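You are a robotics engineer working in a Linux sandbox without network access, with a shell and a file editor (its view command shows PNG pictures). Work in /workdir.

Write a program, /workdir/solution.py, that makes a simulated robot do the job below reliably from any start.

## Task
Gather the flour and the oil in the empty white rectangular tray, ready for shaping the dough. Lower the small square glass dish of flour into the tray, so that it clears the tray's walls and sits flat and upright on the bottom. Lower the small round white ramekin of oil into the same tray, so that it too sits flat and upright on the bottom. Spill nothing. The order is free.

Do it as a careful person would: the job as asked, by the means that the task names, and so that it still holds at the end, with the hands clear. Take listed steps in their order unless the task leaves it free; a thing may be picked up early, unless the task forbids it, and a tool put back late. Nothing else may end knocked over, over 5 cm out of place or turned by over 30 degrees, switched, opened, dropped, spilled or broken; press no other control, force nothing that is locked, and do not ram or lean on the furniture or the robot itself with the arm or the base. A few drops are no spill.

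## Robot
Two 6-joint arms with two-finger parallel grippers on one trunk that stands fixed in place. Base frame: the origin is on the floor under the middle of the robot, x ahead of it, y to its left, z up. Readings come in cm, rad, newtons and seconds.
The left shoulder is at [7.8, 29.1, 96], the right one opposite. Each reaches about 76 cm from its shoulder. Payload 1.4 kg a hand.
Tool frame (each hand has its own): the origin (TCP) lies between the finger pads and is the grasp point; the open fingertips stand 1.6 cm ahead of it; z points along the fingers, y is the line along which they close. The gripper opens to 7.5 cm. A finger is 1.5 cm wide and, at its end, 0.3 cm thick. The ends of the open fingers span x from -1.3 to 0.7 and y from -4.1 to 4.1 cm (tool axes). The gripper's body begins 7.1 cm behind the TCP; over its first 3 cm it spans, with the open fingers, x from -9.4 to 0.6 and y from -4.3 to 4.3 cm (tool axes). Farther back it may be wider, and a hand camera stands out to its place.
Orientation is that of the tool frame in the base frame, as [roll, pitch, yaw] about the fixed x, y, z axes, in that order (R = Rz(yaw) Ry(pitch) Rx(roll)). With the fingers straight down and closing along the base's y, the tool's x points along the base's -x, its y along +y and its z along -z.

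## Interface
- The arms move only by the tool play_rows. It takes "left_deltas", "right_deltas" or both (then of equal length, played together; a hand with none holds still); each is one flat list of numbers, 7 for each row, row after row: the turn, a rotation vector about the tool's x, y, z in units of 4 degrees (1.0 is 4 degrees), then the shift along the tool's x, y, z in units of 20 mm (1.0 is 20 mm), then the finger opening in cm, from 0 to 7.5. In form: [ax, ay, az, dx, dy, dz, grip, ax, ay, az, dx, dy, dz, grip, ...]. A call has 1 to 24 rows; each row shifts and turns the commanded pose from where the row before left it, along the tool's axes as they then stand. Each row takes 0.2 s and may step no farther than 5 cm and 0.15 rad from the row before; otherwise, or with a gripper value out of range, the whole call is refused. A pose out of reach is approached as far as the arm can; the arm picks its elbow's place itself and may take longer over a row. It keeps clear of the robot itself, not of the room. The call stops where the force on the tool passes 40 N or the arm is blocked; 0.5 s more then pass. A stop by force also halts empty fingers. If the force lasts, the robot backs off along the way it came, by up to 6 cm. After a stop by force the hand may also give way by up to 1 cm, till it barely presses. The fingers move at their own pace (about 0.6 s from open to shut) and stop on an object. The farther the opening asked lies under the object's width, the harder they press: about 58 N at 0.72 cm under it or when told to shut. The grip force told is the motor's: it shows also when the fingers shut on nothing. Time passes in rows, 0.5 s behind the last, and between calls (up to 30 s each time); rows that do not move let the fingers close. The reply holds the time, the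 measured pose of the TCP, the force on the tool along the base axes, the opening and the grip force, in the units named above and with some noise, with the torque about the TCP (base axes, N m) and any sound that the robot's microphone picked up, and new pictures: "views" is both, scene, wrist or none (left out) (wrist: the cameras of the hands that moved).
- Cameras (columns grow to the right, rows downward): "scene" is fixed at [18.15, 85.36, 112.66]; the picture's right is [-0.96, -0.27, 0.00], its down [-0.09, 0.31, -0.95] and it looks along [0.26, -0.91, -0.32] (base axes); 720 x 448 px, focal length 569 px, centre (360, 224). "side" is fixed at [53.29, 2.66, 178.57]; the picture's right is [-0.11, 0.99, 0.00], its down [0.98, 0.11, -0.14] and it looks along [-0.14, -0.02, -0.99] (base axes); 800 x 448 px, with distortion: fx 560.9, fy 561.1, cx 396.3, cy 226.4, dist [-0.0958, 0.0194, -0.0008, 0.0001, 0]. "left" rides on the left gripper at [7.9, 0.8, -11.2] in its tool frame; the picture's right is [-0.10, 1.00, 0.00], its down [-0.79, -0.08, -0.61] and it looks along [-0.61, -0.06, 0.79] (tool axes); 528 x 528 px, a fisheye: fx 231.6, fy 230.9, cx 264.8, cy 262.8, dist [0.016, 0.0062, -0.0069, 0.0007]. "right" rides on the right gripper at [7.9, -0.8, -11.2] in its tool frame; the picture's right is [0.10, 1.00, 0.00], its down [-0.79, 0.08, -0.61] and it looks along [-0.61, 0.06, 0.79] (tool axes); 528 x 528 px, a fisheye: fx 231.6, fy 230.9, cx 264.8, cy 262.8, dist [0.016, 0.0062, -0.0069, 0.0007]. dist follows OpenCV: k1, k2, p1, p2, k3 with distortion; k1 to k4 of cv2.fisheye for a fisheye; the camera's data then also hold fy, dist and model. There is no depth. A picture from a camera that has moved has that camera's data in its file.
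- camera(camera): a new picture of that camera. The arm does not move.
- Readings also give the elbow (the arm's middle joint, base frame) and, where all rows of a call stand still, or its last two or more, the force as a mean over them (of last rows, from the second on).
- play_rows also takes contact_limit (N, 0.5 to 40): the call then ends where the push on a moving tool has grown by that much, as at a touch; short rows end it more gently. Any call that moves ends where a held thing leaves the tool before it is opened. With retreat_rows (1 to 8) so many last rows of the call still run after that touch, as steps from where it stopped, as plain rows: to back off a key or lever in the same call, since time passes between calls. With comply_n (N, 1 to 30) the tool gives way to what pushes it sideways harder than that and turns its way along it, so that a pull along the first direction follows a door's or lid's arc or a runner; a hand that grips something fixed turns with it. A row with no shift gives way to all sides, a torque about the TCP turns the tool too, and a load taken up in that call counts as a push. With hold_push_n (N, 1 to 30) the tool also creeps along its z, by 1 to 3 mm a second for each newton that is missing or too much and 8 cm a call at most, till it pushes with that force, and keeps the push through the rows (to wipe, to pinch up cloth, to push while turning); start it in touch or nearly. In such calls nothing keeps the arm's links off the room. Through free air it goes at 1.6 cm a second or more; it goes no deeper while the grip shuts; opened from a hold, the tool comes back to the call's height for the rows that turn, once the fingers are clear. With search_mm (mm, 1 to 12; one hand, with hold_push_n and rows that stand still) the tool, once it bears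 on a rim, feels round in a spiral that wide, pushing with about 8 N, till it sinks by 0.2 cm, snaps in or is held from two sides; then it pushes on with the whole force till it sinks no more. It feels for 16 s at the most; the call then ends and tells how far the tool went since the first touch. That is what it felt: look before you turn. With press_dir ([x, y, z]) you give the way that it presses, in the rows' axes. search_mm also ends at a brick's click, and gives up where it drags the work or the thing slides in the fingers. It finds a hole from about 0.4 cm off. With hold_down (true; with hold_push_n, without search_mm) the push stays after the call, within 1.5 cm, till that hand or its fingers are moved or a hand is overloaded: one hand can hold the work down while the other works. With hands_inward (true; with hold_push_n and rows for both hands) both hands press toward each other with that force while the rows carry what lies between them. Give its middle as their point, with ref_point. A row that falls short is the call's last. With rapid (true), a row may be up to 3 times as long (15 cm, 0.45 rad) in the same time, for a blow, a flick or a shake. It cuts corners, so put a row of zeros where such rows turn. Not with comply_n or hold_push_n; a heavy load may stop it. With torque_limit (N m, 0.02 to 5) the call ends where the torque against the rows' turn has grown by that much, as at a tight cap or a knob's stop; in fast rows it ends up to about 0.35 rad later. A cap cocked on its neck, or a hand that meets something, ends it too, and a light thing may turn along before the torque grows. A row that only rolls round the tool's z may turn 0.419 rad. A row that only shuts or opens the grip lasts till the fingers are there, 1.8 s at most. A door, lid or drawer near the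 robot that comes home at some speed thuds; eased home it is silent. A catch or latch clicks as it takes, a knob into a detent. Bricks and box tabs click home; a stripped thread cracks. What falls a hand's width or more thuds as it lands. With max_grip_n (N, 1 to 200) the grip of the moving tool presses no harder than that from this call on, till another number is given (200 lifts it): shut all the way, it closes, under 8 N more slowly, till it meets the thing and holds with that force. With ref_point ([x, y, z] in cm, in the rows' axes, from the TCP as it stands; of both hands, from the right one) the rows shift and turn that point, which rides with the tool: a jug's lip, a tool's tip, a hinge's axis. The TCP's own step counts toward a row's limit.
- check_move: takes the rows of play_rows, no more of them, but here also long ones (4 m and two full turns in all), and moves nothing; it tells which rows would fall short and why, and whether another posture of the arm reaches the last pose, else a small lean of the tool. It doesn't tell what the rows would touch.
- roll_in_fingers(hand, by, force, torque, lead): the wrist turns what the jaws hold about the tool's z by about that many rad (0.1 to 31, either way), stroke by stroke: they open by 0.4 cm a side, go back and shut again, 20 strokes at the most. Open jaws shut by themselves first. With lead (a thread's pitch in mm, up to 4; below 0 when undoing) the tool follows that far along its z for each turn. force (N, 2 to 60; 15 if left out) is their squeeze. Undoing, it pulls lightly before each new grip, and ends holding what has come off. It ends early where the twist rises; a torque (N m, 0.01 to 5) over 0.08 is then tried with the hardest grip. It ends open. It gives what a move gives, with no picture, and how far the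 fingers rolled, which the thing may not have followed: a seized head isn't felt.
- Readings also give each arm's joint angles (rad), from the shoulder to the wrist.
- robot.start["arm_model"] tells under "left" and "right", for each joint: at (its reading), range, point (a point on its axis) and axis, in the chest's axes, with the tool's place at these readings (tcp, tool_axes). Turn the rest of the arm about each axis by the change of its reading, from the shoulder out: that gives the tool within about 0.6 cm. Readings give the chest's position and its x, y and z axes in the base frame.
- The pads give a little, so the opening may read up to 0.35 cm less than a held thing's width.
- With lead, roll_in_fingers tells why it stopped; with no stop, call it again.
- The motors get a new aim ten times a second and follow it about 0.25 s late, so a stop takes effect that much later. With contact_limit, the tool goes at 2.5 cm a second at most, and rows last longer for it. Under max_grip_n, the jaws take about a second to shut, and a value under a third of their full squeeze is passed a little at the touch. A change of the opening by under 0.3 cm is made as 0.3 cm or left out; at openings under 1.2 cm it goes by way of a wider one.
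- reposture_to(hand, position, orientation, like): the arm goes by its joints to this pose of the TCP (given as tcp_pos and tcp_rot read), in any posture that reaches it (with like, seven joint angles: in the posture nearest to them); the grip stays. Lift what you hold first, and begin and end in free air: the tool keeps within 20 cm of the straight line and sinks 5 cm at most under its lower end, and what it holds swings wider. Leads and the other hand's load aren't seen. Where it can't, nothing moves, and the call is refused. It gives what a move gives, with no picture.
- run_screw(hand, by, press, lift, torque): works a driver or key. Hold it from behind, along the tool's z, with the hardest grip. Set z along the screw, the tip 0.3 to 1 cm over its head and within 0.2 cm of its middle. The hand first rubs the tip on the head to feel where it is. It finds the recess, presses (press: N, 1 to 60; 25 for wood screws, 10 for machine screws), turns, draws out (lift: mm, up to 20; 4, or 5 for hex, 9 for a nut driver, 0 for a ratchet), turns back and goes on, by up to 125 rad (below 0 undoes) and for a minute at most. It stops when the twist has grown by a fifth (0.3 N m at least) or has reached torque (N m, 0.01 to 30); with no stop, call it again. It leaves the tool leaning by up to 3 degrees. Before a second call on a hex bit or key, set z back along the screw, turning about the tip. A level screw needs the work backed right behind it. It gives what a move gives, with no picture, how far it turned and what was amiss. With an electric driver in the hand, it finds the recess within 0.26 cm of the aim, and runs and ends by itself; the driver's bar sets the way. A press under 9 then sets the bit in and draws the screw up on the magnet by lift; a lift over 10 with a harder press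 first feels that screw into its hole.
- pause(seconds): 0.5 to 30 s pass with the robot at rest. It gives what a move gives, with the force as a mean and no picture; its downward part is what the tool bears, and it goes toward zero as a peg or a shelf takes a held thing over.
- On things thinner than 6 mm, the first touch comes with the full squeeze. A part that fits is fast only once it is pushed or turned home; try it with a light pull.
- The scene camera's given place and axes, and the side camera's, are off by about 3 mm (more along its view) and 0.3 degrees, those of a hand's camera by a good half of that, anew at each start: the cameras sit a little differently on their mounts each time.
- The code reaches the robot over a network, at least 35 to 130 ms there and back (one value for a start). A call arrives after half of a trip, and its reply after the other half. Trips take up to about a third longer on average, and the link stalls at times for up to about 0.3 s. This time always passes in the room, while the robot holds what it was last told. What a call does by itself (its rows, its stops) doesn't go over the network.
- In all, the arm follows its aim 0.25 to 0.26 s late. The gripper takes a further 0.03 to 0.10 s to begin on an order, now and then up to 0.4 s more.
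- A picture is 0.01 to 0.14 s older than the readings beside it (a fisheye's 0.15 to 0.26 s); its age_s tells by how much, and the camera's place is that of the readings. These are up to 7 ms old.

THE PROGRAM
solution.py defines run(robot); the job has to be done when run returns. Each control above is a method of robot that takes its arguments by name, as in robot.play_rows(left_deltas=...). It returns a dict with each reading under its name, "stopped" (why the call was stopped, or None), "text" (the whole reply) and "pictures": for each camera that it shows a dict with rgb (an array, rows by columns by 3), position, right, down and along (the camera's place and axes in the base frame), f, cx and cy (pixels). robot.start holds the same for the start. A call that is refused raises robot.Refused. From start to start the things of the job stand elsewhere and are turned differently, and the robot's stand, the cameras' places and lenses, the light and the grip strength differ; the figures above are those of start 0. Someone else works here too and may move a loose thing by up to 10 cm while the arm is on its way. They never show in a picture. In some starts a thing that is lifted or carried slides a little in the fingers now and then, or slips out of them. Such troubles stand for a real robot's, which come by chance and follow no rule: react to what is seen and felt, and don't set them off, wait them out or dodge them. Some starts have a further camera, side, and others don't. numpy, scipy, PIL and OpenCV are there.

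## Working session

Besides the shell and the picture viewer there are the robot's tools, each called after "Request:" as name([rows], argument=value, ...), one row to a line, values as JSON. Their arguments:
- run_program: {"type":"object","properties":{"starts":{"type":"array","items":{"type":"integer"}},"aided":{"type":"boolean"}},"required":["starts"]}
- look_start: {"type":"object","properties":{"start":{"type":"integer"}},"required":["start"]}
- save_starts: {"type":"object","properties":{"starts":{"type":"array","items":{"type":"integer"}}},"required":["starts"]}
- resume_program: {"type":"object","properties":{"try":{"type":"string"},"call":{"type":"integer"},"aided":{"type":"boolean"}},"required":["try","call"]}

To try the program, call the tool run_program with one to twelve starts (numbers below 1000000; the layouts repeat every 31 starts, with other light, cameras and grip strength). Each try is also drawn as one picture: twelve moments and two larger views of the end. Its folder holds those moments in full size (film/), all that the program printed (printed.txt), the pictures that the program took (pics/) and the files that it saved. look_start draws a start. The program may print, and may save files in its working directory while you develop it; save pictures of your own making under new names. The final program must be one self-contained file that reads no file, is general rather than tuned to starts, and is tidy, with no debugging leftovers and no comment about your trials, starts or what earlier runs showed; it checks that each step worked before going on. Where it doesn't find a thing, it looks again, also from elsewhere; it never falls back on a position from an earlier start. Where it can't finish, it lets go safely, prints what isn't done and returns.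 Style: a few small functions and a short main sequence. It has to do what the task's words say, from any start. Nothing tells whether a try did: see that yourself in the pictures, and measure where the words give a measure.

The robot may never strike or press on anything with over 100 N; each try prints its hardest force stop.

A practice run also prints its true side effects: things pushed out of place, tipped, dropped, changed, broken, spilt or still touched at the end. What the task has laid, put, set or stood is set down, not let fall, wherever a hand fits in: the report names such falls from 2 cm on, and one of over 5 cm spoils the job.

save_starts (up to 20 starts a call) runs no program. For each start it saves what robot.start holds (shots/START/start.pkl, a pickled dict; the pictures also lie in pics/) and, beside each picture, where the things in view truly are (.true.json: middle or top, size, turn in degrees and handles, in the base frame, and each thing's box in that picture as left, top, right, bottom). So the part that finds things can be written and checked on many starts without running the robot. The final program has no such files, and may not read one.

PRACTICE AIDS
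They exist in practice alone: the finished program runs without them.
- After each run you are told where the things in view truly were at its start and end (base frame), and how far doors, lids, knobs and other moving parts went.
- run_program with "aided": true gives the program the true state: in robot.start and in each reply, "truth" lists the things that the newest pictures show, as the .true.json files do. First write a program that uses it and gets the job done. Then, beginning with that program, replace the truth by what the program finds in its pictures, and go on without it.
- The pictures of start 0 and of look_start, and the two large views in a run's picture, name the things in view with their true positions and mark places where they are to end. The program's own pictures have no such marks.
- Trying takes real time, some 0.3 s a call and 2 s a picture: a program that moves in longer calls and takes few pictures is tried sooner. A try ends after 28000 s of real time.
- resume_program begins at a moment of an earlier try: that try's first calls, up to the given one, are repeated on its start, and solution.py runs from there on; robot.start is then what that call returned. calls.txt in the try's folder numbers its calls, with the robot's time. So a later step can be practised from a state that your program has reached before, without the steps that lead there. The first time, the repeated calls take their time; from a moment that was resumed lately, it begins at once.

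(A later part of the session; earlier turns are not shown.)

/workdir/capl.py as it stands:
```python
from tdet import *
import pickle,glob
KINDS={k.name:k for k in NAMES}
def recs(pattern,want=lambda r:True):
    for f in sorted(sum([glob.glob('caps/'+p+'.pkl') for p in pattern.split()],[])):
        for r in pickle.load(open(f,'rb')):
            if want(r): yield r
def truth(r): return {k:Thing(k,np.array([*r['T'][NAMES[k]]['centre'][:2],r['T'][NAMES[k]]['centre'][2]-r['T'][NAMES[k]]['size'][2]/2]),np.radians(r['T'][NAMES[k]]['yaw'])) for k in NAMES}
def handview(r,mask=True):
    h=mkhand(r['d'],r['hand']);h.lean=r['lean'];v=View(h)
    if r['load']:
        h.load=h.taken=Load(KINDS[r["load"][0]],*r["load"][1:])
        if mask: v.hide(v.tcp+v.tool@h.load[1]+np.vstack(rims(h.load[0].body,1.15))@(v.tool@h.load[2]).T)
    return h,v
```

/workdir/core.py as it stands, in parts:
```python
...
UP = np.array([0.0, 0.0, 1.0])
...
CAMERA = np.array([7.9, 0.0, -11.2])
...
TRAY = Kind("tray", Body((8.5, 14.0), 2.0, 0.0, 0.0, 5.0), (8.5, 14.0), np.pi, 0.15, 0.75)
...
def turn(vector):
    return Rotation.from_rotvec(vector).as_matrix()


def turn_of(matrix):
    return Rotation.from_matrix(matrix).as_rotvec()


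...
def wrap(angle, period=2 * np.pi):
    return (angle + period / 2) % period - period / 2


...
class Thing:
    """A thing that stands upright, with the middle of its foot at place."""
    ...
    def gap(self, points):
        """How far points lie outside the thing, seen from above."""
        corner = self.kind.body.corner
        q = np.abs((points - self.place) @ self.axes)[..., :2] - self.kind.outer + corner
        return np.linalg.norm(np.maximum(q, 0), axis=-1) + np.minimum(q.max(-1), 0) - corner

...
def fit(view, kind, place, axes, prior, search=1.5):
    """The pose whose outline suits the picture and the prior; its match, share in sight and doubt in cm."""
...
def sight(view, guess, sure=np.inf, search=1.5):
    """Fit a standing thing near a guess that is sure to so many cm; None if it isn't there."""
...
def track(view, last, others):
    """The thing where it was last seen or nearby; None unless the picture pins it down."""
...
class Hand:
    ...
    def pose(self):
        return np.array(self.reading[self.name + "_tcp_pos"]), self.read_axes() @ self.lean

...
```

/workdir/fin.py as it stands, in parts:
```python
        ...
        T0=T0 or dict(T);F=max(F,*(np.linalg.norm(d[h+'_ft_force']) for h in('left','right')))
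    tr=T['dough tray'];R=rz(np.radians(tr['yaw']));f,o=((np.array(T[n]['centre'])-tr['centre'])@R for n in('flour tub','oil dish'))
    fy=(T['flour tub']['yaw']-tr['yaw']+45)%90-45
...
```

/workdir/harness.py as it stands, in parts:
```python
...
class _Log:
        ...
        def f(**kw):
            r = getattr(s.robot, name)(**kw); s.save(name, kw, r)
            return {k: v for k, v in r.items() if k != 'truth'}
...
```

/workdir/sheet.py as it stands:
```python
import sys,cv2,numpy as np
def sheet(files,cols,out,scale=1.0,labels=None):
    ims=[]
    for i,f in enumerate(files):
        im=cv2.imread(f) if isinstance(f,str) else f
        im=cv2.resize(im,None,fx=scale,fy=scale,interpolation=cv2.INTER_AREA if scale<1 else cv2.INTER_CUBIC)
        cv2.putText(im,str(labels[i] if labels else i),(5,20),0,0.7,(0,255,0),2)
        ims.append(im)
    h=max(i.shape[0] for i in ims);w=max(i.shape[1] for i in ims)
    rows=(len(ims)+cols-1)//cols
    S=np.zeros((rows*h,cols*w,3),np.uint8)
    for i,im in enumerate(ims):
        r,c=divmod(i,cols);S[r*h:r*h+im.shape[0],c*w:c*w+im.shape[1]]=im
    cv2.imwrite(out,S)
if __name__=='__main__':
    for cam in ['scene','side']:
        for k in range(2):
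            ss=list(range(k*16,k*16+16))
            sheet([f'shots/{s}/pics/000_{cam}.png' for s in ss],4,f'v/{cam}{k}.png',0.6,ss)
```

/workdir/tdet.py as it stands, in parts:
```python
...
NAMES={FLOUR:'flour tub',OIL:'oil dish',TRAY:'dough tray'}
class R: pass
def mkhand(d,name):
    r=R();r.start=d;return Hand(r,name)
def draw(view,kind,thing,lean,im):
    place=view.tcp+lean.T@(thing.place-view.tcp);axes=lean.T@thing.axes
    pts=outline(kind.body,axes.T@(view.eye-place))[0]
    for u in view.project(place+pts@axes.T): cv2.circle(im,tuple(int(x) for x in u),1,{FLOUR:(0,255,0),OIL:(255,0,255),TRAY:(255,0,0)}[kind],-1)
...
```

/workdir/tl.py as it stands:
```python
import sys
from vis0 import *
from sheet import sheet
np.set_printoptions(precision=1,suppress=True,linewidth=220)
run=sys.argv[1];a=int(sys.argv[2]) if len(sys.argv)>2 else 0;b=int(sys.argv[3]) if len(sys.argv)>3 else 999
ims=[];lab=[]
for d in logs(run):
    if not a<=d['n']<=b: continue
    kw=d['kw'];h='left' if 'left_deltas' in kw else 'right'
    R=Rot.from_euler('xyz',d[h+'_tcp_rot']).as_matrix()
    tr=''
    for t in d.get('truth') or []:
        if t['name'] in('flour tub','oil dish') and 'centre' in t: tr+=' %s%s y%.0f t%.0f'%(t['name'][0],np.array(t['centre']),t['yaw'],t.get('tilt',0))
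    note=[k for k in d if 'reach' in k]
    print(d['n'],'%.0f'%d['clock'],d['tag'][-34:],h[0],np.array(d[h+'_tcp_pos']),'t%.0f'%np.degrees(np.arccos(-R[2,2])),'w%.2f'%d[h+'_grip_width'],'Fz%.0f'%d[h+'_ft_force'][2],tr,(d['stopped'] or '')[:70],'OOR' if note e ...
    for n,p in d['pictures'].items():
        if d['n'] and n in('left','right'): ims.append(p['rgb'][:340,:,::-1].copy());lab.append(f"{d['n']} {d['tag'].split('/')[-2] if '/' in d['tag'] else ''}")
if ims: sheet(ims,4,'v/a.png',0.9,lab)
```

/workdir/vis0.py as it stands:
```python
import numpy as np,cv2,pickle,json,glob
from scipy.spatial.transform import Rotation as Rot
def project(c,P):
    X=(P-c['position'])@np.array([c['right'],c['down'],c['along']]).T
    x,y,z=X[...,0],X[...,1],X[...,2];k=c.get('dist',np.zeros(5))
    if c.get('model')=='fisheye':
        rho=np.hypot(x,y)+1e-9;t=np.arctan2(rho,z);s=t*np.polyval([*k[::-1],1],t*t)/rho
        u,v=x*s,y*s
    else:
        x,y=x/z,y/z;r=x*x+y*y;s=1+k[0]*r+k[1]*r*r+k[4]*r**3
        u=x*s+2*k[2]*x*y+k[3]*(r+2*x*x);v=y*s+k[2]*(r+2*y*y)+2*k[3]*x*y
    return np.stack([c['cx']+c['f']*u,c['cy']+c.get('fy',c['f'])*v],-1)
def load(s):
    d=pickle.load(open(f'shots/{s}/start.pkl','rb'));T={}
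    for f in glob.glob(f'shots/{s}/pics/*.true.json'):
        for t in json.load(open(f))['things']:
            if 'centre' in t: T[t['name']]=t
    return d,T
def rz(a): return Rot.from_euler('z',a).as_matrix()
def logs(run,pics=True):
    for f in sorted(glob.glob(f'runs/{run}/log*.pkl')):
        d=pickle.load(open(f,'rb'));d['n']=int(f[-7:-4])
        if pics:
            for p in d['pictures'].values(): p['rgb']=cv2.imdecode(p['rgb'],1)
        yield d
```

View /workdir/v/a.png

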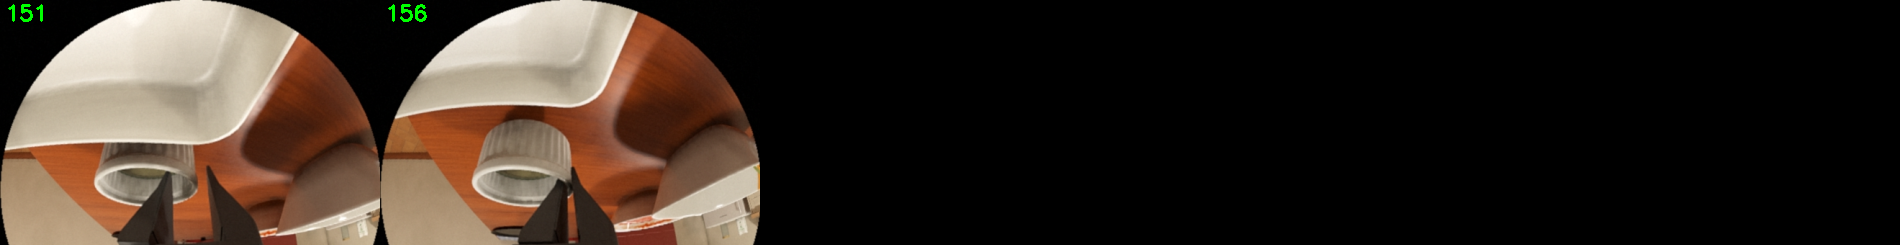

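```bash
cd /workdir; export OMP_NUM_THREADS=1 OPENBLAS_NUM_THREADS=1; (python cap.py '010_start1' '010_start4' '010_start5' '010_start8' '010_start9' '010_start10' '010_start11' '009*' >/dev/null 2>&1 &  python cap.py 010_start12 010_start13 010_start15 010_start16 > /dev/null 2>&1; wait); for r in 4 12 13 15; do echo == $r; python - <<EOF
from vis0 import *
print([(d['n'],d['tag'].split('/')[0]+'/'+d['tag'].split('/')[-1]) for d in logs('010_start$r',False) if d['tag'].endswith('grip') or d['tag'].startswith('put_back')])
EOF
done; python replay.py 010_start4 5 16 | grep -v 'genexpr\|detect' | grep ' f m'; python replay.py 010_start12 5 18 | grep -v 'genexpr\|detect'| grep ' f m'; python tl.py 010_start12 8 18 | cut -c1-120
```

```text
== 4
[(16, 'shift/grip'), (29, 'shift/grip'), (43, 'let_go/grip'), (61, 'shift/grip'), (80, 'shift/grip'), (97, 'shift/grip'), (122, 'shift/grip')]
== 12
[(16, 'let_go/grip'), (36, 'shift/grip'), (57, 'shift/grip'), (74, 'shift/grip'), (86, 'shift/grip'), (103, 'shift/grip'), (120, 'shift/grip')]
== 13
[(16, 'shift/grip'), (29, 'put_back/put_back'), (30, 'put_back/move'), (31, 'put_back/move'), (32, 'put_back/move'), (33, 'put_back/move'), (34, 'put_back/move'), (35, 'put_back/set_down'), (36, 'let_go/grip'), (53, 'shift/grip'), (72, 'shift/grip'), (95, 'shift/grip'), (109, 'shift/grip'), (123, 'shift/grip'), (138, 'shift/grip')]
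== 15
[(16, 'shift/grip'), (34, 'shift/grip'), (51, 'shift/grip'), (65, 'shift/grip'), (81, 'shift/grip'), (95, 'put_back/put_back'), (96, 'put_back/move'), (97, 'put_back/move'), (98, 'put_back/move'), (99, 'put_back/move'), (100, 'put_back/move'), (101, 'put_back/set_down'), (102, 'let_go/grip'), (117, 'shift/grip'), (136, 'shift/grip')]
8 relocate/track/sight f m0.59 s1.00 err [0.6 0.7 0.4] tilt [-0.7 -1. ] yaw0
11 relocate/track/sight f m0.65 s1.00 err [0.5 0.2 0.5] tilt [-0.1 -0.8] yaw0
15 relocate/track/sight f m0.64 s0.93 err [0.4 0.  0.3] tilt [ 0.3 -0.6] yaw-0
9 relocate/track/sight f m0.76 s1.00 err [ 0.  -1.1  0.4] tilt [-0.9  0.4] yaw2
11 relocate/track/sight f m0.76 s0.99 err [-0.1 -1.1  0.4] tilt [-0.9  0.2] yaw2
15 relocate/track/sight f m0.76 s0.90 err [-0.1 -1.1  0.4] tilt [-0.7 -0.2] yaw1
8 23 shift/approach/move l [55.  -0.2 92.5] t42 w3.16 Fz-2  f[59.7 -0.8 78.6] y113 t0 o[ 72.3 -18.5  78.3] y70 t0   
9 24 shift/approach/look l [55.  -0.2 92.5] t42 w3.16 Fz-2  f[59.7 -0.8 78.6] y113 t0 o[ 72.3 -18.5  78.3] y70 t0   
10 27 shift/take/move l [54.9 -3.5 84.9] t38 w3.16 Fz1  f[59.7 -0.8 78.6] y113 t0 o[ 72.3 -18.5  78.3] y70 t0   
11 28 shift/take/look l [54.9 -3.5 84.9] t38 w3.16 Fz0  f[59.7 -0.8 78.6] y113 t0 o[ 72.3 -18.5  78.3] y70 t0   
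12 29 shift/take/move l [55.1 -3.7 83. ] t38 w3.16 Fz1  f[59.7 -0.8 78.6] y113 t0 o[ 72.3 -18.5  78.3] y70 t0   
13 30 shift/take/move l [55.4 -3.8 80.8] t39 w3.16 Fz3  f[59.7 -0.8 78.6] y113 t0 o[ 72.3 -18.5  78.3] y70 t0   
14 32 shift/take/move l [55.  -3.6 80.2] t38 w3.16 Fz2  f[59.7 -0.8 78.6] y113 t0 o[ 72.3 -18.5  78.3] y70 t0   
15 32 shift/take/look l [55.  -3.6 80.2] t38 w3.16 Fz3  f[59.7 -0.8 78.6] y113 t0 o[ 72.3 -18.5  78.3] y70 t0   
16 34 let_go/grip l [55.  -3.6 80.2] t38 w3.16 Fz3  f[59.7 -0.8 78.6] y113 t0 o[ 72.3 -18.5  78.3] y70 t0   
17 36 let_go/move l [54.4 -3.2 81.6] t36 w3.16 Fz-2  f[59.7 -0.8 78.6] y113 t0 o[ 72.3 -18.5  78.3] y70 t0   
18 38 let_go/move l [53.  -2.2 90.7] t37 w3.16 Fz-2  f[59.7 -0.8 78.6] y113 t0 o[ 72.3 -18.5  78.3] y70 t0   
```

```bash
cd /workdir; cat > tc.py <<'EOF'
from capl import *
ims=[];lab=[]
for spec in sys.argv[1:]:
    run,a,b=spec.split(',')
    for r in recs(run,lambda r:int(a)<=r['n']<=int(b)):
        K=KINDS[r['kind']];h,v=handview(r);T=truth(r);last=Thing(K,*r['things'][K.name]);oth=[Thing(KINDS[k],*x) for k,x in r['things'].items() if k!=K.name]
        near=sight(v,last,2,2);f=track(v,last,oth)
        s=lambda f:'m%.2f s%.2f d%.2f err%s yaw%.0f'%(f.match,f.seen,f.doubt,(f.thing.place-T[K].place),np.degrees(wrap(f.thing.yaw-T[K].yaw,K.period or 1e-9))) if f else None
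        print(run[4:],r['n'],r['who'],K.name[0],'last',(last.place-T[K].place)[:2],'near',s(near),'| track','=' if f and near and f.match==near.match else s(f))
        im=v.camera['rgb'][:,:,::-1].copy();im[v.free==0]=im[v.free==0]*.7
        if f or near: draw(v,K,(f or near).thing,(f or near).lean,im)
        ims.append(im[:340]);lab.append(f"{run[9:]} {r['n']}")
sheet(ims[-12:],4,'v/a.png',0.9,lab[-12:])
EOF
python tc.py 010_start4,38,42 010_start12,11,15 010_start13,24,28 010_start15,88,94
```

```text
start4 40 approach t last [1. 0.] near m0.88 s0.28 d1.36 err[0.7 1.4 0.3] yaw3 | track None
start4 40 approach f last [0.9 0.7] near m0.61 s1.00 d0.41 err[0.9 1.6 0.4] yaw-4 | track =
start4 42 take f last [0.9 1.6] near m0.43 s0.99 d0.47 err[0.7 2.2 0.4] yaw-5 | track None
start12 11 take f last [ 0.  -1.1] near m0.76 s0.99 d0.31 err[-0.1 -1.1  0.4] yaw2 | track =
start12 15 take f last [-0.1 -1.1] near None | track m0.73 s0.36 d0.91 err[-12.    8.3   0.1] yaw27
start13 24 carry t last [ 0.5 -0.7] near m0.96 s0.24 d0.51 err[ 1.3 -1.1  0.1] yaw-1 | track =
start13 26 carry t last [ 1.3 -1.1] near m0.98 s0.22 d0.84 err[ 1.  -1.1  0.6] yaw-0 | track =
start13 28 carry t last [ 1.  -1.1] near m0.99 s0.31 d1.02 err[ 1.1 -1.4  0.4] yaw-1 | track None
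start15 88 carry t last [-0.  -0.8] near m0.98 s0.33 d0.34 err[ 0.2 -0.6  0.2] yaw2 | track =
start15 90 carry t last [ 0.2 -0.6] near m0.99 s0.36 d0.63 err[ 0.4 -0.4  0.1] yaw2 | track =
start15 92 carry t last [ 0.4 -0.4] near m0.99 s0.40 d1.89 err[ 0.5 -0.1  0.1] yaw2 | track None
start15 94 carry t last [ 0.4 -0.4] near m0.65 s0.57 d0.12 err[0.5 0.1 0.1] yaw2 | track None
```

View /workdir/v/a.png

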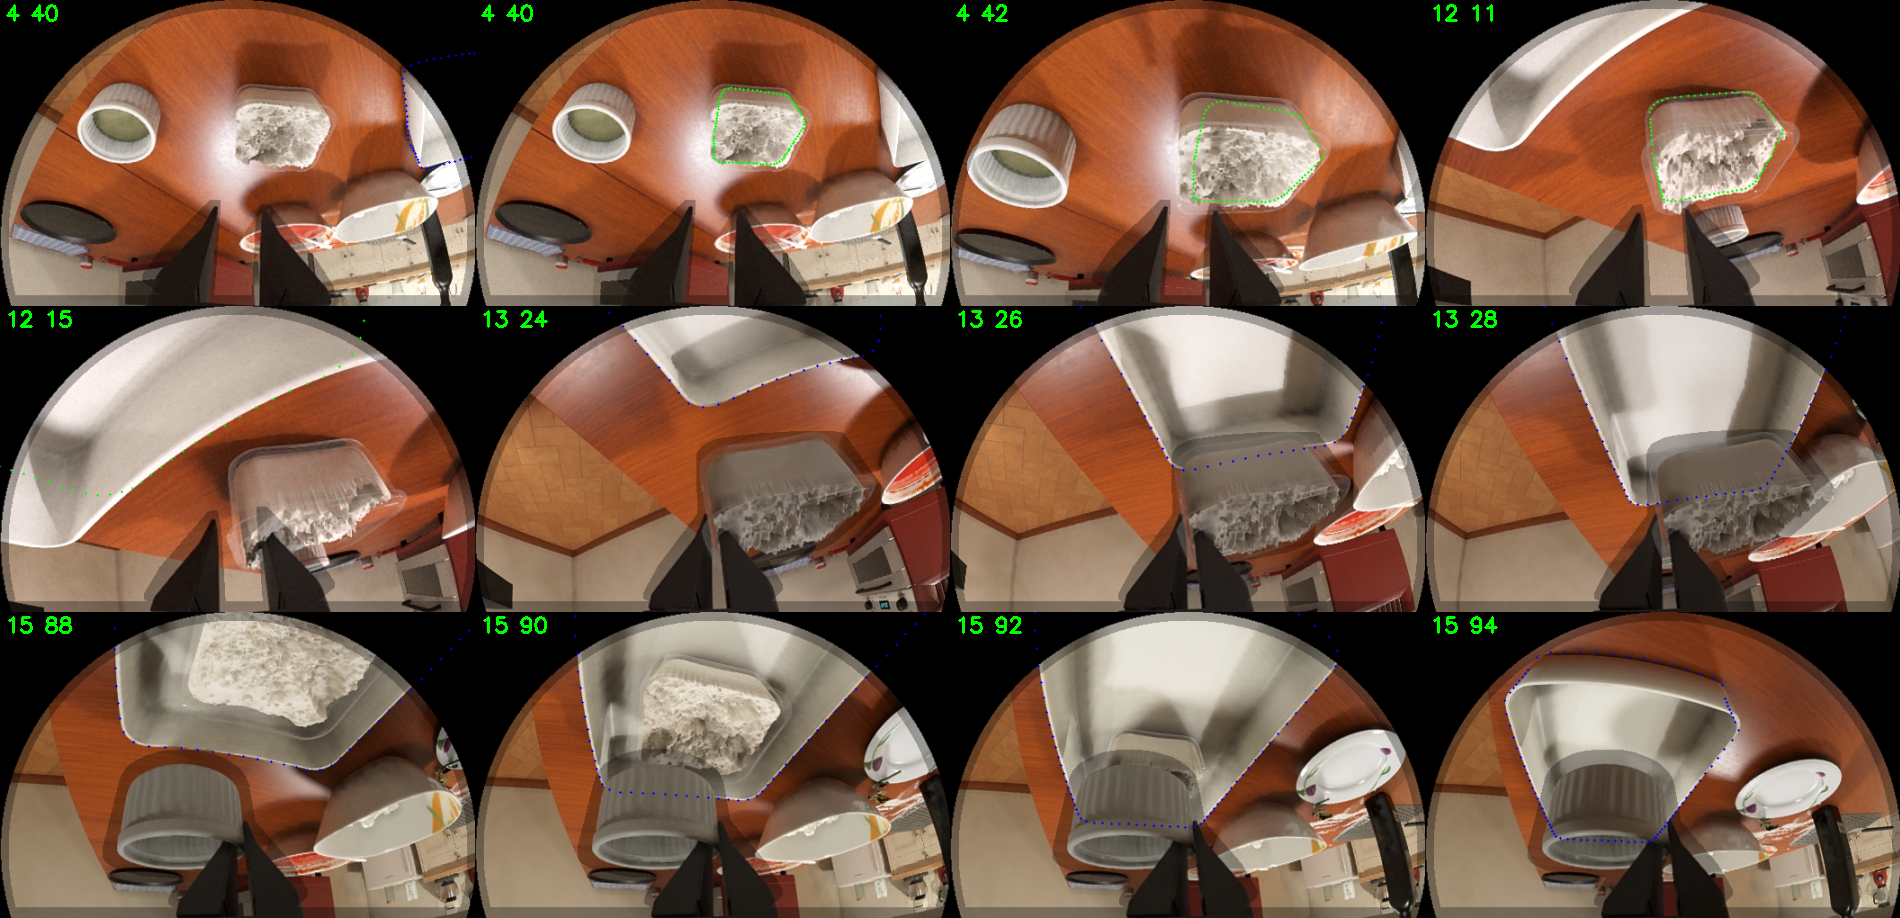

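```bash
cd /workdir; python tl.py 010_start4 72 81 | cut -c1-135; python tl.py 010_start5 102 111 | cut -c1-135; python - <<'EOF'
from vis0 import *
for run in('010_start13','010_start8','009_start3'):
    p=None
    for d in logs(run,False):
        for t in d.get('truth') or []:
            if t['name']=='dough tray' and 'centre' in t:
                if p is not None and np.linalg.norm(np.subtract(t['centre'],p))>.08: print(run,d['n'],d['tag'],np.subtract(t['centre'],p).round(2))
                p=t['centre']
EOF
```

```text
72 136 shift/carry/bring/move r [41.4 16.2 88.7] t44 w0.61 Fz-4  f[45.6 12.7 85.5] y59 t10 o[ 64.6 -24.2  78.3] y118 t0   
73 136 shift/carry/check_load/look r [41.4 16.2 88.8] t44 w0.61 Fz-4  f[45.5 12.7 85.5] y59 t10 o[ 64.6 -24.2  78.3] y118 t0   
74 138 shift/set_down/bring/move r [41.4 16.7 88.8] t45 w0.61 Fz-2  f[45.7 13.3 85.6] y60 t10 o[ 64.6 -24.2  78.3] y118 t0   
75 139 shift/set_down/bring/move r [41.4 16.8 87.6] t45 w0.61 Fz-4  f[45.6 13.5 84.5] y61 t10 o[ 64.6 -24.2  78.3] y118 t0   
76 141 shift/set_down/bring/move r [41.6 16.9 84.6] t44 w0.61 Fz-1  f[45.7 13.6 81.5] y61 t10 o[ 64.6 -24.2  78.3] y118 t0   
77 142 shift/set_down/bring/move r [41.7 17.  82.9] t45 w0.61 Fz1  f[45.9 13.7 79.9] y61 t10 o[ 64.6 -24.2  78.3] y118 t0   
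78 144 shift/set_down/bring/move r [42.  17.3 82.5] t47 w0.61 Fz2  f[46.2 13.8 79.7] y60 t8 o[ 64.6 -24.2  78.3] y118 t0   
79 146 shift/set_down r [42.1 17.5 82. ] t47 w0.61 Fz3  f[46.3 13.9 79.5] y59 t5 o[ 64.6 -24.2  78.3] y118 t0   
80 147 shift/let_go/grip r [42.3 17.7 82.2] t48 w2.41 Fz2  f[46.3 14.  79. ] y59 t0 o[ 64.6 -24.2  78.3] y118 t0   
81 149 shift/let_go/move r [42.  17.2 83.5] t46 w2.41 Fz-2  f[46.3 14.  79. ] y59 t0 o[ 64.6 -24.2  78.3] y118 t0   
102 183 shift/carry/check_load/look r [30.  19.1 88.6] t39 w0.63 Fz-3  f[39.2 26.3 79. ] y-147 t0 o[34.2 17.  85.3] y-167 t4   
103 185 shift/carry/bring/move r [24.  21.6 88.5] t40 w0.63 Fz-4  f[39.2 26.3 79. ] y-147 t0 o[28.4 19.8 85.1] y-162 t5   
104 186 shift/carry/check_load/look r [24.  21.6 88.5] t40 w0.63 Fz-2  f[39.2 26.3 79. ] y-147 t0 o[28.4 19.8 85.1] y-162 t5   
105 188 shift/set_down/bring/move r [23.7 21.8 87.8] t42 w0.63 Fz-3  f[39.2 26.3 79. ] y-147 t0 o[28.1 20.  84.4] y-162 t5   
106 189 shift/set_down/bring/move r [23.9 22.  86.2] t43 w0.63 Fz-1  f[39.2 26.3 79. ] y-147 t0 o[28.3 20.3 83. ] y-161 t6   
107 191 shift/set_down/bring/move r [23.8 21.6 82.6] t42 w0.63 Fz-0  f[39.2 26.3 79. ] y-147 t0 o[28.1 19.9 79.4] y-161 t5   
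108 193 shift/set_down/bring/move r [23.9 22.  82.4] t43 w0.55 Fz3  f[39.2 26.3 79. ] y-147 t0 o[28.4 20.3 79.3] y-158 t8   
109 194 shift/set_down r [24.1 22.6 82.3] t44 w0.55 Fz4  f[39.2 26.3 79. ] y-147 t0 o[28.7 20.9 79.3] y-158 t10   
110 196 shift/let_go/grip r [24.2 22.8 82.4] t45 w2.36 Fz2  f[39.2 26.3 79. ] y-147 t0 o[28.8 21.1 78.7] y-159 t0   
111 198 shift/let_go/move r [24.2 22.4 83.7] t43 w2.36 Fz-3  f[39.2 26.3 79. ] y-147 t0 o[28.8 21.1 78.7] y-159 t0   
010_start13 109 shift/let_go/grip [-0.1  0.4  0. ]
010_start8 74 shift/let_go/grip [-0.1  0.1  0. ]
009_start3 30 shift/set_down/bring/move [0.  0.1 0. ]
009_start3 31 shift/set_down [0.1 0.  0. ]
```

```bash
cd /workdir; python tl.py 010_start13 103 111 | cut -c1-135; python - <<'EOF'
from capl import *
for d in logs('010_start13',False):
    if d['n'] in(105,108,109):
        h=mkhand(d,'right');p,R=h.pose();tray=Thing(TRAY,np.array([43.5,20.5,76]),np.radians(52))
        print(d['n'],'tcp',p,'cam',p+R@CAMERA,'gap cam %.1f tcp %.1f'%(tray.gap(p+R@CAMERA),tray.gap(p)),'z',R[:,2].round(2),'wrist',p-16*R[:,2],tray.gap(p-16*R[:,2]))
EOF
ls runs/010_start13/film
```

```text
103 187 shift/carry/check_load/look r [58.1  2.4 84.3] t58 w0.62 Fz-3  f[39.7 25.  79. ] y-39 t0 o[61.2 -1.2 81.3] y-113 t5   
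104 190 shift/carry/bring/move r [51.9  6.2 84.8] t58 w0.62 Fz-5  f[39.7 25.  79. ] y-39 t0 o[55.2  2.9 81.5] y-110 t2   
105 191 shift/carry/check_load/look r [51.9  6.2 84.8] t58 w0.62 Fz-4  f[39.7 25.  79. ] y-39 t0 o[55.2  2.9 81.5] y-110 t2   
106 192 shift/set_down/bring/move r [52.2  6.5 83.8] t61 w0.62 Fz-1  f[39.7 25.  79. ] y-39 t0 o[55.6  3.2 80.6] y-110 t6   
107 194 shift/set_down/bring/move r [52.1  6.6 81.7] t61 w0.62 Fz1  f[39.7 25.  79. ] y-39 t0 o[55.5  3.2 78.7] y-110 t6   
108 196 shift/set_down r [52.4  6.8 81.7] t62 w0.62 Fz2  f[39.7 25.  79. ] y-39 t0 o[55.9  3.5 78.8] y-110 t7   
109 198 shift/let_go/grip r [52.8  7.  82.1] t64 w2.42 Fz2  f[39.5 25.3 79. ] y-39 t0 o[56.2  3.6 78.3] y-111 t0   
110 199 shift/let_go/move r [52.5  6.7 83.9] t62 w2.42 Fz-2  f[39.5 25.3 79. ] y-39 t0 o[56.2  3.6 78.3] y-111 t0   
111 201 shift/let_go/move r [51.1  5.8 93.6] t64 w2.42 Fz-1  f[39.5 25.3 79. ] y-39 t0 o[56.2  3.6 78.3] y-111 t0   
105 tcp [51.9  6.2 84.8] cam [41.6 -2.7 84. ] gap cam 11.0 tcp 1.4 z [ 0.7  0.5 -0.5] wrist [41.4 -2.3 93.2] 10.777491698589666
108 tcp [52.4  6.8 81.7] cam [42.  -2.1 79.9] gap cam 10.2 tcp 1.4 z [ 0.7  0.5 -0.5] wrist [41.1 -1.9 89.1] 10.59455388091546
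109 tcp [52.8  7.  82.1] cam [42.4 -1.8 80.1] gap cam 9.8 tcp 1.6 z [ 0.7  0.5 -0.4] wrist [41.4 -1.8 89.3] 10.351850798163001
00_0s.png
01_22s.png
02_41s.png
03_58s.png
04_75s.png
05_95s.png
06_106s.png
07_128s.png
08_154s.png
09_187s.png
10_220s.png
11_258s.png
```

View /workdir/runs/010_start13/film.png

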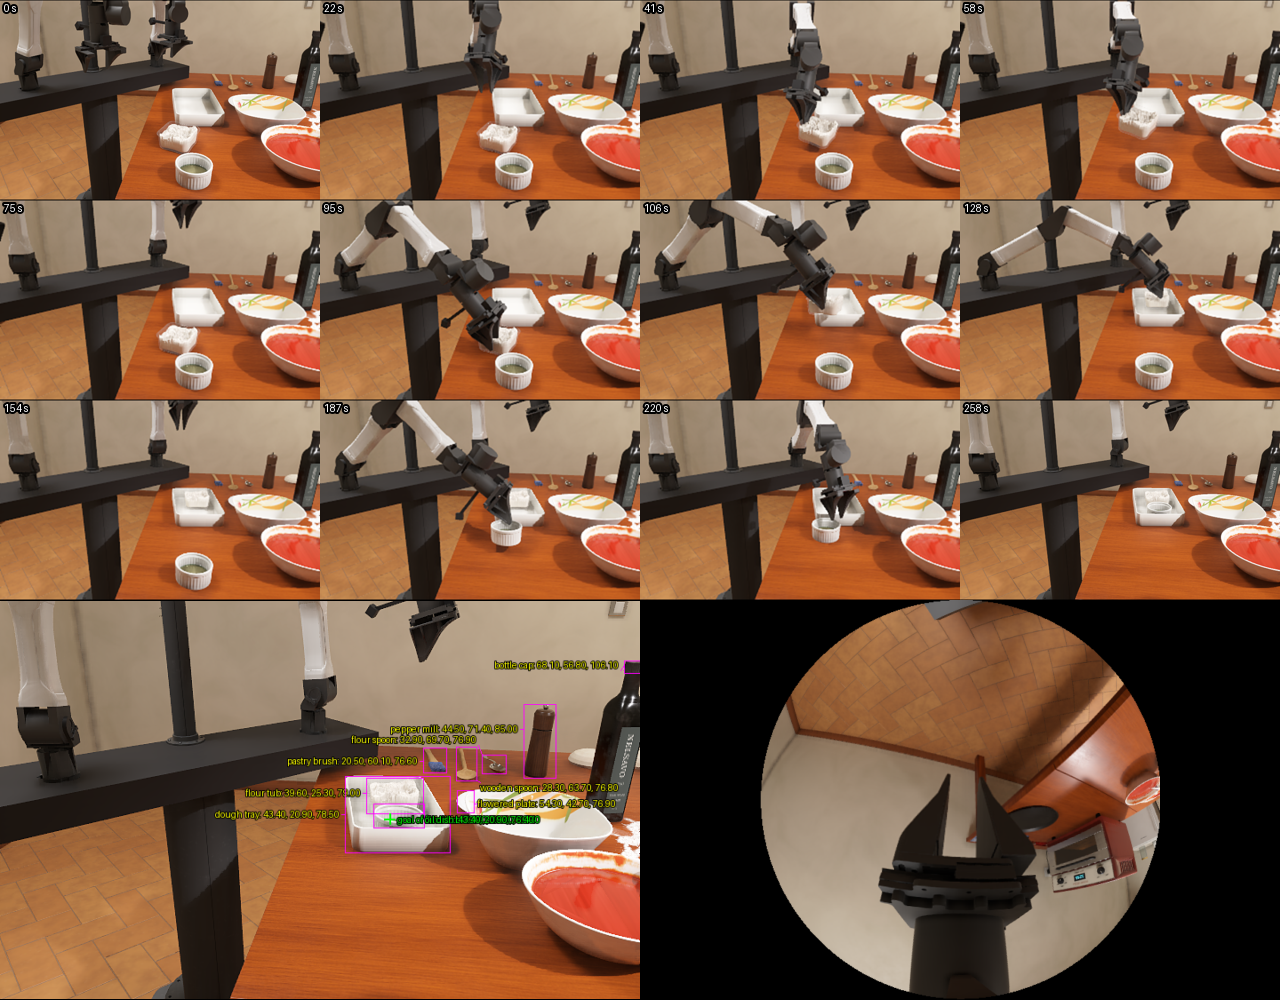

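```bash
cd /workdir; cat > t11.py <<'EOF'
from capl import *
last=None
for r in recs(sys.argv[1],lambda r:r['who']=='carry' and r['load']):
    h,v=handview(r,False);kind,held,ha=h.load;t=r['T'][NAMES[kind]]
    place,axes=v.tcp+v.tool@held,v.tool@ha
    side=np.sign(held[1]);ahead=np.cross(v.tool[:,1],UP);ahead/=np.linalg.norm(ahead);out=side*np.cross(UP,ahead)
    key=(r['run'],kind.name,r['hand'])
    if key!=last or r['n']-n>6: print('\n%s %s%s t%.0f:'%(r['run'][2:],kind.name[0],r['hand'][0],np.degrees(np.arccos(-v.tool[2,2]))),end=' ')
    last=key;n=r['n']
    z=ha[:,2];print('%.0f(h%.0f p%.0f)'%(t.get('tilt',0),np.degrees(z[1]*side),np.degrees(np.arctan2(-z[0],-z[2]))),end=' ')
EOF
python t11.py '009* 010*'
```

```text
9_start2 fr t22: 4(h11 p20) 0(h11 p21) 1(h11 p21) 1(h12 p21) 
9_start2 rr t55: 4(h2 p54) 3(h2 p55) 4(h2 p55) 
9_start2 rr t36: 1(h-2 p35) 2(h-2 p36) 3(h-1 p38) 1(h-1 p38) 3(h-1 p38) 
9_start3 fl t22: 1(h8 p21) 1(h11 p21) 2(h11 p21) 1(h8 p21) 
9_start3 rr t35: 1(h-0 p35) 1(h-0 p36) 1(h0 p35) 2(h-0 p35) 1(h0 p37) 5(h0 p37) 6(h0 p37) 5(h0 p37) 
9_start6 fr t18: 5(h9 p18) 2(h10 p18) 1(h10 p18) 1(h10 p18) 1(h5 p18) 6(h5 p18) 
9_start6 rr t20: 2(h0 p21) 1(h0 p20) 1(h0 p20) 1(h1 p20) 1(h4 p21) 2(h4 p21) 3(h4 p21) 
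9_start7 fr t24: 4(h8 p24) 1(h7 p24) 2(h4 p24) 5(h10 p24) 0(h10 p24) 
9_start7 rr t55: 1(h1 p53) 2(h0 p54) 2(h0 p54) 1(h1 p54) 
9_start7 rr t23: 3(h2 p24) 
9_start7 rr t20: 3(h2 p21) 1(h2 p20) 1(h2 p20) 1(h2 p20) 
0_start1 fr t33: 4(h6 p33) 4(h7 p33) 5(h7 p33) 5(h7 p33) 6(h7 p33) 
0_start1 rr t45: 3(h1 p44) 0(h2 p43) 1(h2 p43) 
0_start1 rr t23: 2(h-1 p24) 1(h-0 p24) 1(h-0 p24) 2(h-0 p24) 2(h-0 p24) 
0_start10 fr t22: 3(h10 p21) 1(h11 p21) 0(h11 p21) 1(h10 p21) 
0_start10 rr t62: 2(h-1 p63) 2(h-1 p63) 
0_start10 rr t42: 4(h2 p42) 1(h2 p42) 3(h4 p44) 2(h4 p44) 2(h4 p44) 3(h4 p44) 2(h4 p44) 
0_start11 fr t38: 3(h9 p38) 2(h8 p39) 3(h8 p39) 4(h8 p39) 
0_start11 rr t39: 4(h2 p37) 0(h3 p38) 1(h2 p38) 2(h2 p38) 1(h2 p38) 2(h2 p38) 1(h2 p38) 
0_start12 fr t37: 2(h7 p36) 4(h7 p36) 4(h7 p36) 4(h7 p36) 3(h7 p36) 
0_start12 rr t47: 3(h-2 p47) 3(h1 p47) 0(h1 p47) 
0_start12 rr t36: 4(h1 p36) 2(h2 p36) 3(h2 p36) 2(h2 p36) 
0_start13 fl t34: 6(h11 p33) 2(h5 p33) 7(h5 p33) 6(h5 p33) 
0_start13 fr t41: 5(h5 p42) 8(h8 p42) 5(h10 p42) 3(h10 p42) 3(h10 p42) 
0_start13 rr t53: 4(h1 p52) 2(h5 p53) 5(h0 p53) 2(h3 p55) 
0_start13 rl t26: 2(h1 p27) 1(h1 p27) 1(h1 p27) 
0_start15 fl t30: 5(h8 p30) 3(h9 p30) 2(h9 p30) 3(h9 p30) 
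0_start15 rr t57: 2(h1 p56) 1(h2 p56) 3(h2 p56) 3(h-1 p56) 
0_start15 rl t35: 1(h-1 p35) 2(h-1 p35) 1(h-1 p35) 1(h-1 p35) 1(h-1 p35) 
0_start15 rl t39: 5(h3 p38) 0(h3 p38) 1(h3 p38) 1(h3 p38) 2(h3 p38) 
0_start16 fr t22: 4(h6 p21) 6(h9 p21) 3(h9 p21) 4(h9 p21) 3(h8 p21) 5(h9 p21) 
0_start16 rr t20: 1(h-1 p21) 1(h-2 p21) 2(h-1 p20) 1(h-1 p21) 2(h-0 p20) 2(h1 p20) 1(h1 p20) 1(h1 p20) 1(h1 p20) 
0_start4 fr t51: 3(h7 p51) 3(h7 p51) 4(h2 p51) 
0_start4 fr t42: 2(h10 p41) 2(h5 p42) 8(h5 p42) 10(h5 p42) 
0_start4 rr t33: 1(h0 p33) 0(h0 p33) 1(h0 p33) 0(h1 p33) 1(h1 p33) 1(h1 p33) 2(h1 p33) 2(h1 p33) 
0_start5 fl t21: 5(h6 p21) 6(h7 p21) 6(h6 p21) 6(h6 p21) 
0_start5 rr t47: 3(h2 p47) 2(h2 p48) 3(h2 p48) 3(h2 p49) 
0_start5 rr t32: 1(h-1 p33) 2(h0 p33) 2(h-1 p34) 4(h-1 p34) 5(h-1 p34) 
0_start8 fr t20: 6(h12 p18) 1(h11 p18) 1(h10 p18) 1(h10 p18) 
0_start8 rr t39: 5(h3 p38) 0(h3 p38) 1(h3 p38) 1(h3 p38) 3(h3 p38) 2(h3 p38) 2(h3 p38) 1(h3 p38) 
0_start9 fl t25: 2(h5 p24) 6(h5 p24) 5(h5 p24) 5(h5 p24) 
0_start9 rr t44: 2(h1 p44) 1(h2 p45) 3(h2 p44) 
0_start9 rr t29: 2(h0 p30) 1(h0 p29) 5(h0 p30) 2(h0 p30) 2(h0 p30) 2(h0 p30) 0(h0 p30) 
```

```bash
cd /workdir; sed -i 's/T=T,$/T=T,taken=getattr(h,"taken",None) and (h.taken[0].name,h.taken[1].copy(),h.taken[2].copy()),/' cap.py; rm caps/009* caps/010*; export OMP_NUM_THREADS=1 OPENBLAS_NUM_THREADS=1; (python cap.py '010_start1' '010_start4' '010_start5' '010_start8' '010_start9' '010_start10' '010_start11' '009*' >/dev/null 2>&1 &  python cap.py 010_start12 010_start13 010_start15 010_start16 010_start14 > /dev/null 2>&1; wait); cat > t12.py <<'EOF'
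from capl import *
rows=[];rel0={}
for r in recs(sys.argv[1],lambda r:r['who']=='carry' and r['load']):
    h,view=handview(r,False);kind=h.load.kind;t=r['T'][NAMES[kind]]
    _,held,ha=r.get('taken') or r['load']
    place,axes=view.tcp+view.tool@held,view.tool@ha
    pinch=view.tcp+0.5*view.tool[:,2];hinge=np.cross(UP,place-pinch)/np.linalg.norm((place-pinch)[:2])
    def pinched(p,a):
        slide,twist=p+a@axes.T@(pinch-place)-pinch,turn_of(a@axes.T)
        return np.r_[slide@view.tool/[1.0,0.15,1.0],twist@hinge/0.15,twist@view.tool[:,1]/0.05,twist[2]/0.03]
    fits=[fit(view,kind,pinch+turn(0.15*s*hinge)@(place-pinch)-s*UP,turn(0.15*s*hinge)@axes,pinched,1.0) for s in(0,1.3)]
    true=(place+axes[:,2]*t['size'][2]/2-t['centre'])[2]
    rows.append((r['run'],r['n'],kind.name[0],place[2]-76,true,*[x for f in fits for x in((place-f[0])[2],f[2])]))
pickle.dump(rows,open('t12.pkl','wb'))
for r in rows:
    drop,m=max((r[5:7],r[7:9]),key=lambda x:x[1])
    if drop>.55 or r[4]>1.4: print('%s %d %s z%.0f true%.1f | d%.1f m%.2f | d%.1f m%.2f'%r)
print(len(rows))
EOF
python t12.py '007* 008* 009* 010*'
```

```text
007_start10 27 f z4 true3.0 | d1.5 m0.65 | d1.5 m0.65
007_start10 31 f z8 true3.0 | d1.4 m0.74 | d1.4 m0.73
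007_start10 33 f z9 true2.7 | d1.5 m0.42 | d1.5 m0.42
007_start10 35 f z8 true2.6 | d1.1 m0.30 | d1.4 m0.41
007_start6 19 f z3 true2.2 | d1.4 m0.60 | d1.4 m0.58
007_start6 21 f z3 true2.2 | d1.4 m0.56 | d1.4 m0.55
007_start6 24 f z8 true2.3 | d0.8 m0.71 | d1.6 m0.61
007_start6 26 f z8 true2.3 | d1.2 m0.56 | d1.6 m0.44
007_start6 28 f z8 true2.3 | d-0.9 m0.28 | d1.7 m0.41
007_start6 30 f z8 true2.4 | d1.4 m0.55 | d1.4 m0.55
008_start3 63 f z2 true1.5 | d1.0 m0.67 | d1.0 m0.65
008_start4 51 f z4 true1.4 | d-0.4 m0.75 | d0.3 m0.59
008_start4 53 f z5 true1.7 | d-0.2 m0.74 | d0.2 m0.65
008_start4 56 f z7 true1.6 | d0.0 m0.61 | d0.0 m0.60
008_start7 42 f z2 true1.7 | d1.1 m0.78 | d1.1 m0.78
008_start7 118 f z9 true1.1 | d0.7 m0.59 | d0.7 m0.58
008_start7 120 f z8 true1.3 | d0.6 m0.52 | d0.6 m0.51
009_start2 54 r z3 true1.5 | d0.6 m0.84 | d0.6 m0.84
009_start2 56 r z5 true1.5 | d0.5 m0.88 | d0.5 m0.88
009_start2 58 r z5 true1.4 | d0.6 m0.88 | d0.6 m0.88
009_start2 90 r z10 true1.2 | d0.9 m0.53 | d1.9 m0.51
009_start3 64 r z9 true0.6 | d1.2 m0.55 | d2.7 m0.54
009_start3 66 r z9 true0.8 | d1.2 m0.59 | d1.2 m0.59
009_start6 65 r z8 true0.3 | d0.1 m0.68 | d1.5 m0.68
009_start7 55 r z3 true1.6 | d0.3 m0.82 | d0.3 m0.82
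009_start7 57 r z5 true1.4 | d0.2 m0.86 | d0.2 m0.86
009_start7 86 r z3 true2.1 | d1.4 m0.95 | d1.4 m0.95
010_start1 57 r z5 true1.5 | d0.1 m0.94 | d0.1 m0.94
010_start1 59 r z4 true1.5 | d0.1 m0.89 | d0.1 m0.89
010_start10 85 r z9 true0.3 | d0.7 m0.55 | d1.2 m0.58
010_start10 87 r z10 true0.4 | d0.7 m0.44 | d1.3 m0.48
010_start10 89 r z9 true0.4 | d0.4 m0.47 | d1.9 m0.55
010_start11 64 r z10 true1.1 | d1.6 m0.52 | d1.5 m0.47
010_start11 66 r z9 true1.3 | d0.6 m0.58 | d1.4 m0.57
010_start11 68 r z9 true1.4 | d0.4 m0.62 | d0.4 m0.61
010_start12 112 r z9 true0.8 | d0.6 m0.68 | d0.6 m0.68
010_start12 114 r z9 true1.0 | d0.4 m0.55 | d1.1 m0.56
010_start14 20 f z2 true2.3 | d0.5 m0.63 | d0.5 m0.62
010_start14 86 r z4 true1.9 | d-0.2 m0.79 | d-0.2 m0.80
010_start14 130 r z3 true1.6 | d0.1 m0.89 | d0.1 m0.89
010_start14 132 r z5 true1.7 | d0.2 m0.90 | d0.2 m0.90
010_start14 134 r z4 true2.0 | d0.2 m0.89 | d0.2 m0.88
010_start15 55 r z5 true2.0 | d0.0 m0.85 | d0.0 m0.84
010_start15 57 r z5 true2.0 | d-0.0 m0.81 | d-0.0 m0.81
010_start15 59 r z5 true2.1 | d-0.1 m0.79 | d-0.1 m0.79
010_start15 61 r z5 true2.1 | d-0.1 m0.88 | d-0.1 m0.88
010_start15 128 r z9 true0.6 | d0.7 m0.60 | d0.7 m0.61
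010_start16 87 r z9 true0.7 | d0.6 m0.60 | d2.3 m0.54
010_start4 73 f z8 true1.4 | d-0.2 m0.51 | d0.4 m0.50
010_start4 112 r z10 true1.3 | d0.7 m0.52 | d1.5 m0.50
010_start4 116 r z10 true1.4 | d0.2 m0.58 | d0.2 m0.57
010_start5 49 r z4 true1.6 | d0.2 m0.95 | d0.2 m0.95
010_start5 51 r z5 true1.6 | d0.3 m0.91 | d0.3 m0.91
010_start5 53 r z5 true1.6 | d0.3 m0.89 | d0.3 m0.89
010_start5 55 r z5 true1.7 | d0.3 m0.90 | d0.3 m0.90
010_start5 97 r z4 true1.6 | d0.0 m0.93 | d0.0 m0.93
010_start5 100 r z9 true1.8 | d0.2 m0.82 | d0.2 m0.82
010_start5 102 r z9 true2.0 | d0.4 m0.73 | d0.4 m0.72
010_start5 104 r z9 true2.2 | d0.4 m0.70 | d0.3 m0.68
010_start8 64 r z10 true1.4 | d0.7 m0.53 | d1.5 m0.53
010_start8 66 r z9 true1.5 | d0.9 m0.57 | d1.6 m0.58
010_start8 68 r z10 true1.6 | d0.6 m0.57 | d0.6 m0.57
010_start9 56 r z3 true1.5 | d0.4 m0.93 | d0.4 m0.93
010_start9 58 r z5 true1.4 | d0.4 m0.92 | d0.4 m0.92
010_start9 97 r z10 true1.6 | d0.3 m0.64 | d0.3 m0.63
010_start9 99 r z9 true1.6 | d-0.0 m0.60 | d0.1 m0.59
010_start9 101 r z10 true1.6 | d0.2 m0.66 | d0.2 m0.66
337
```

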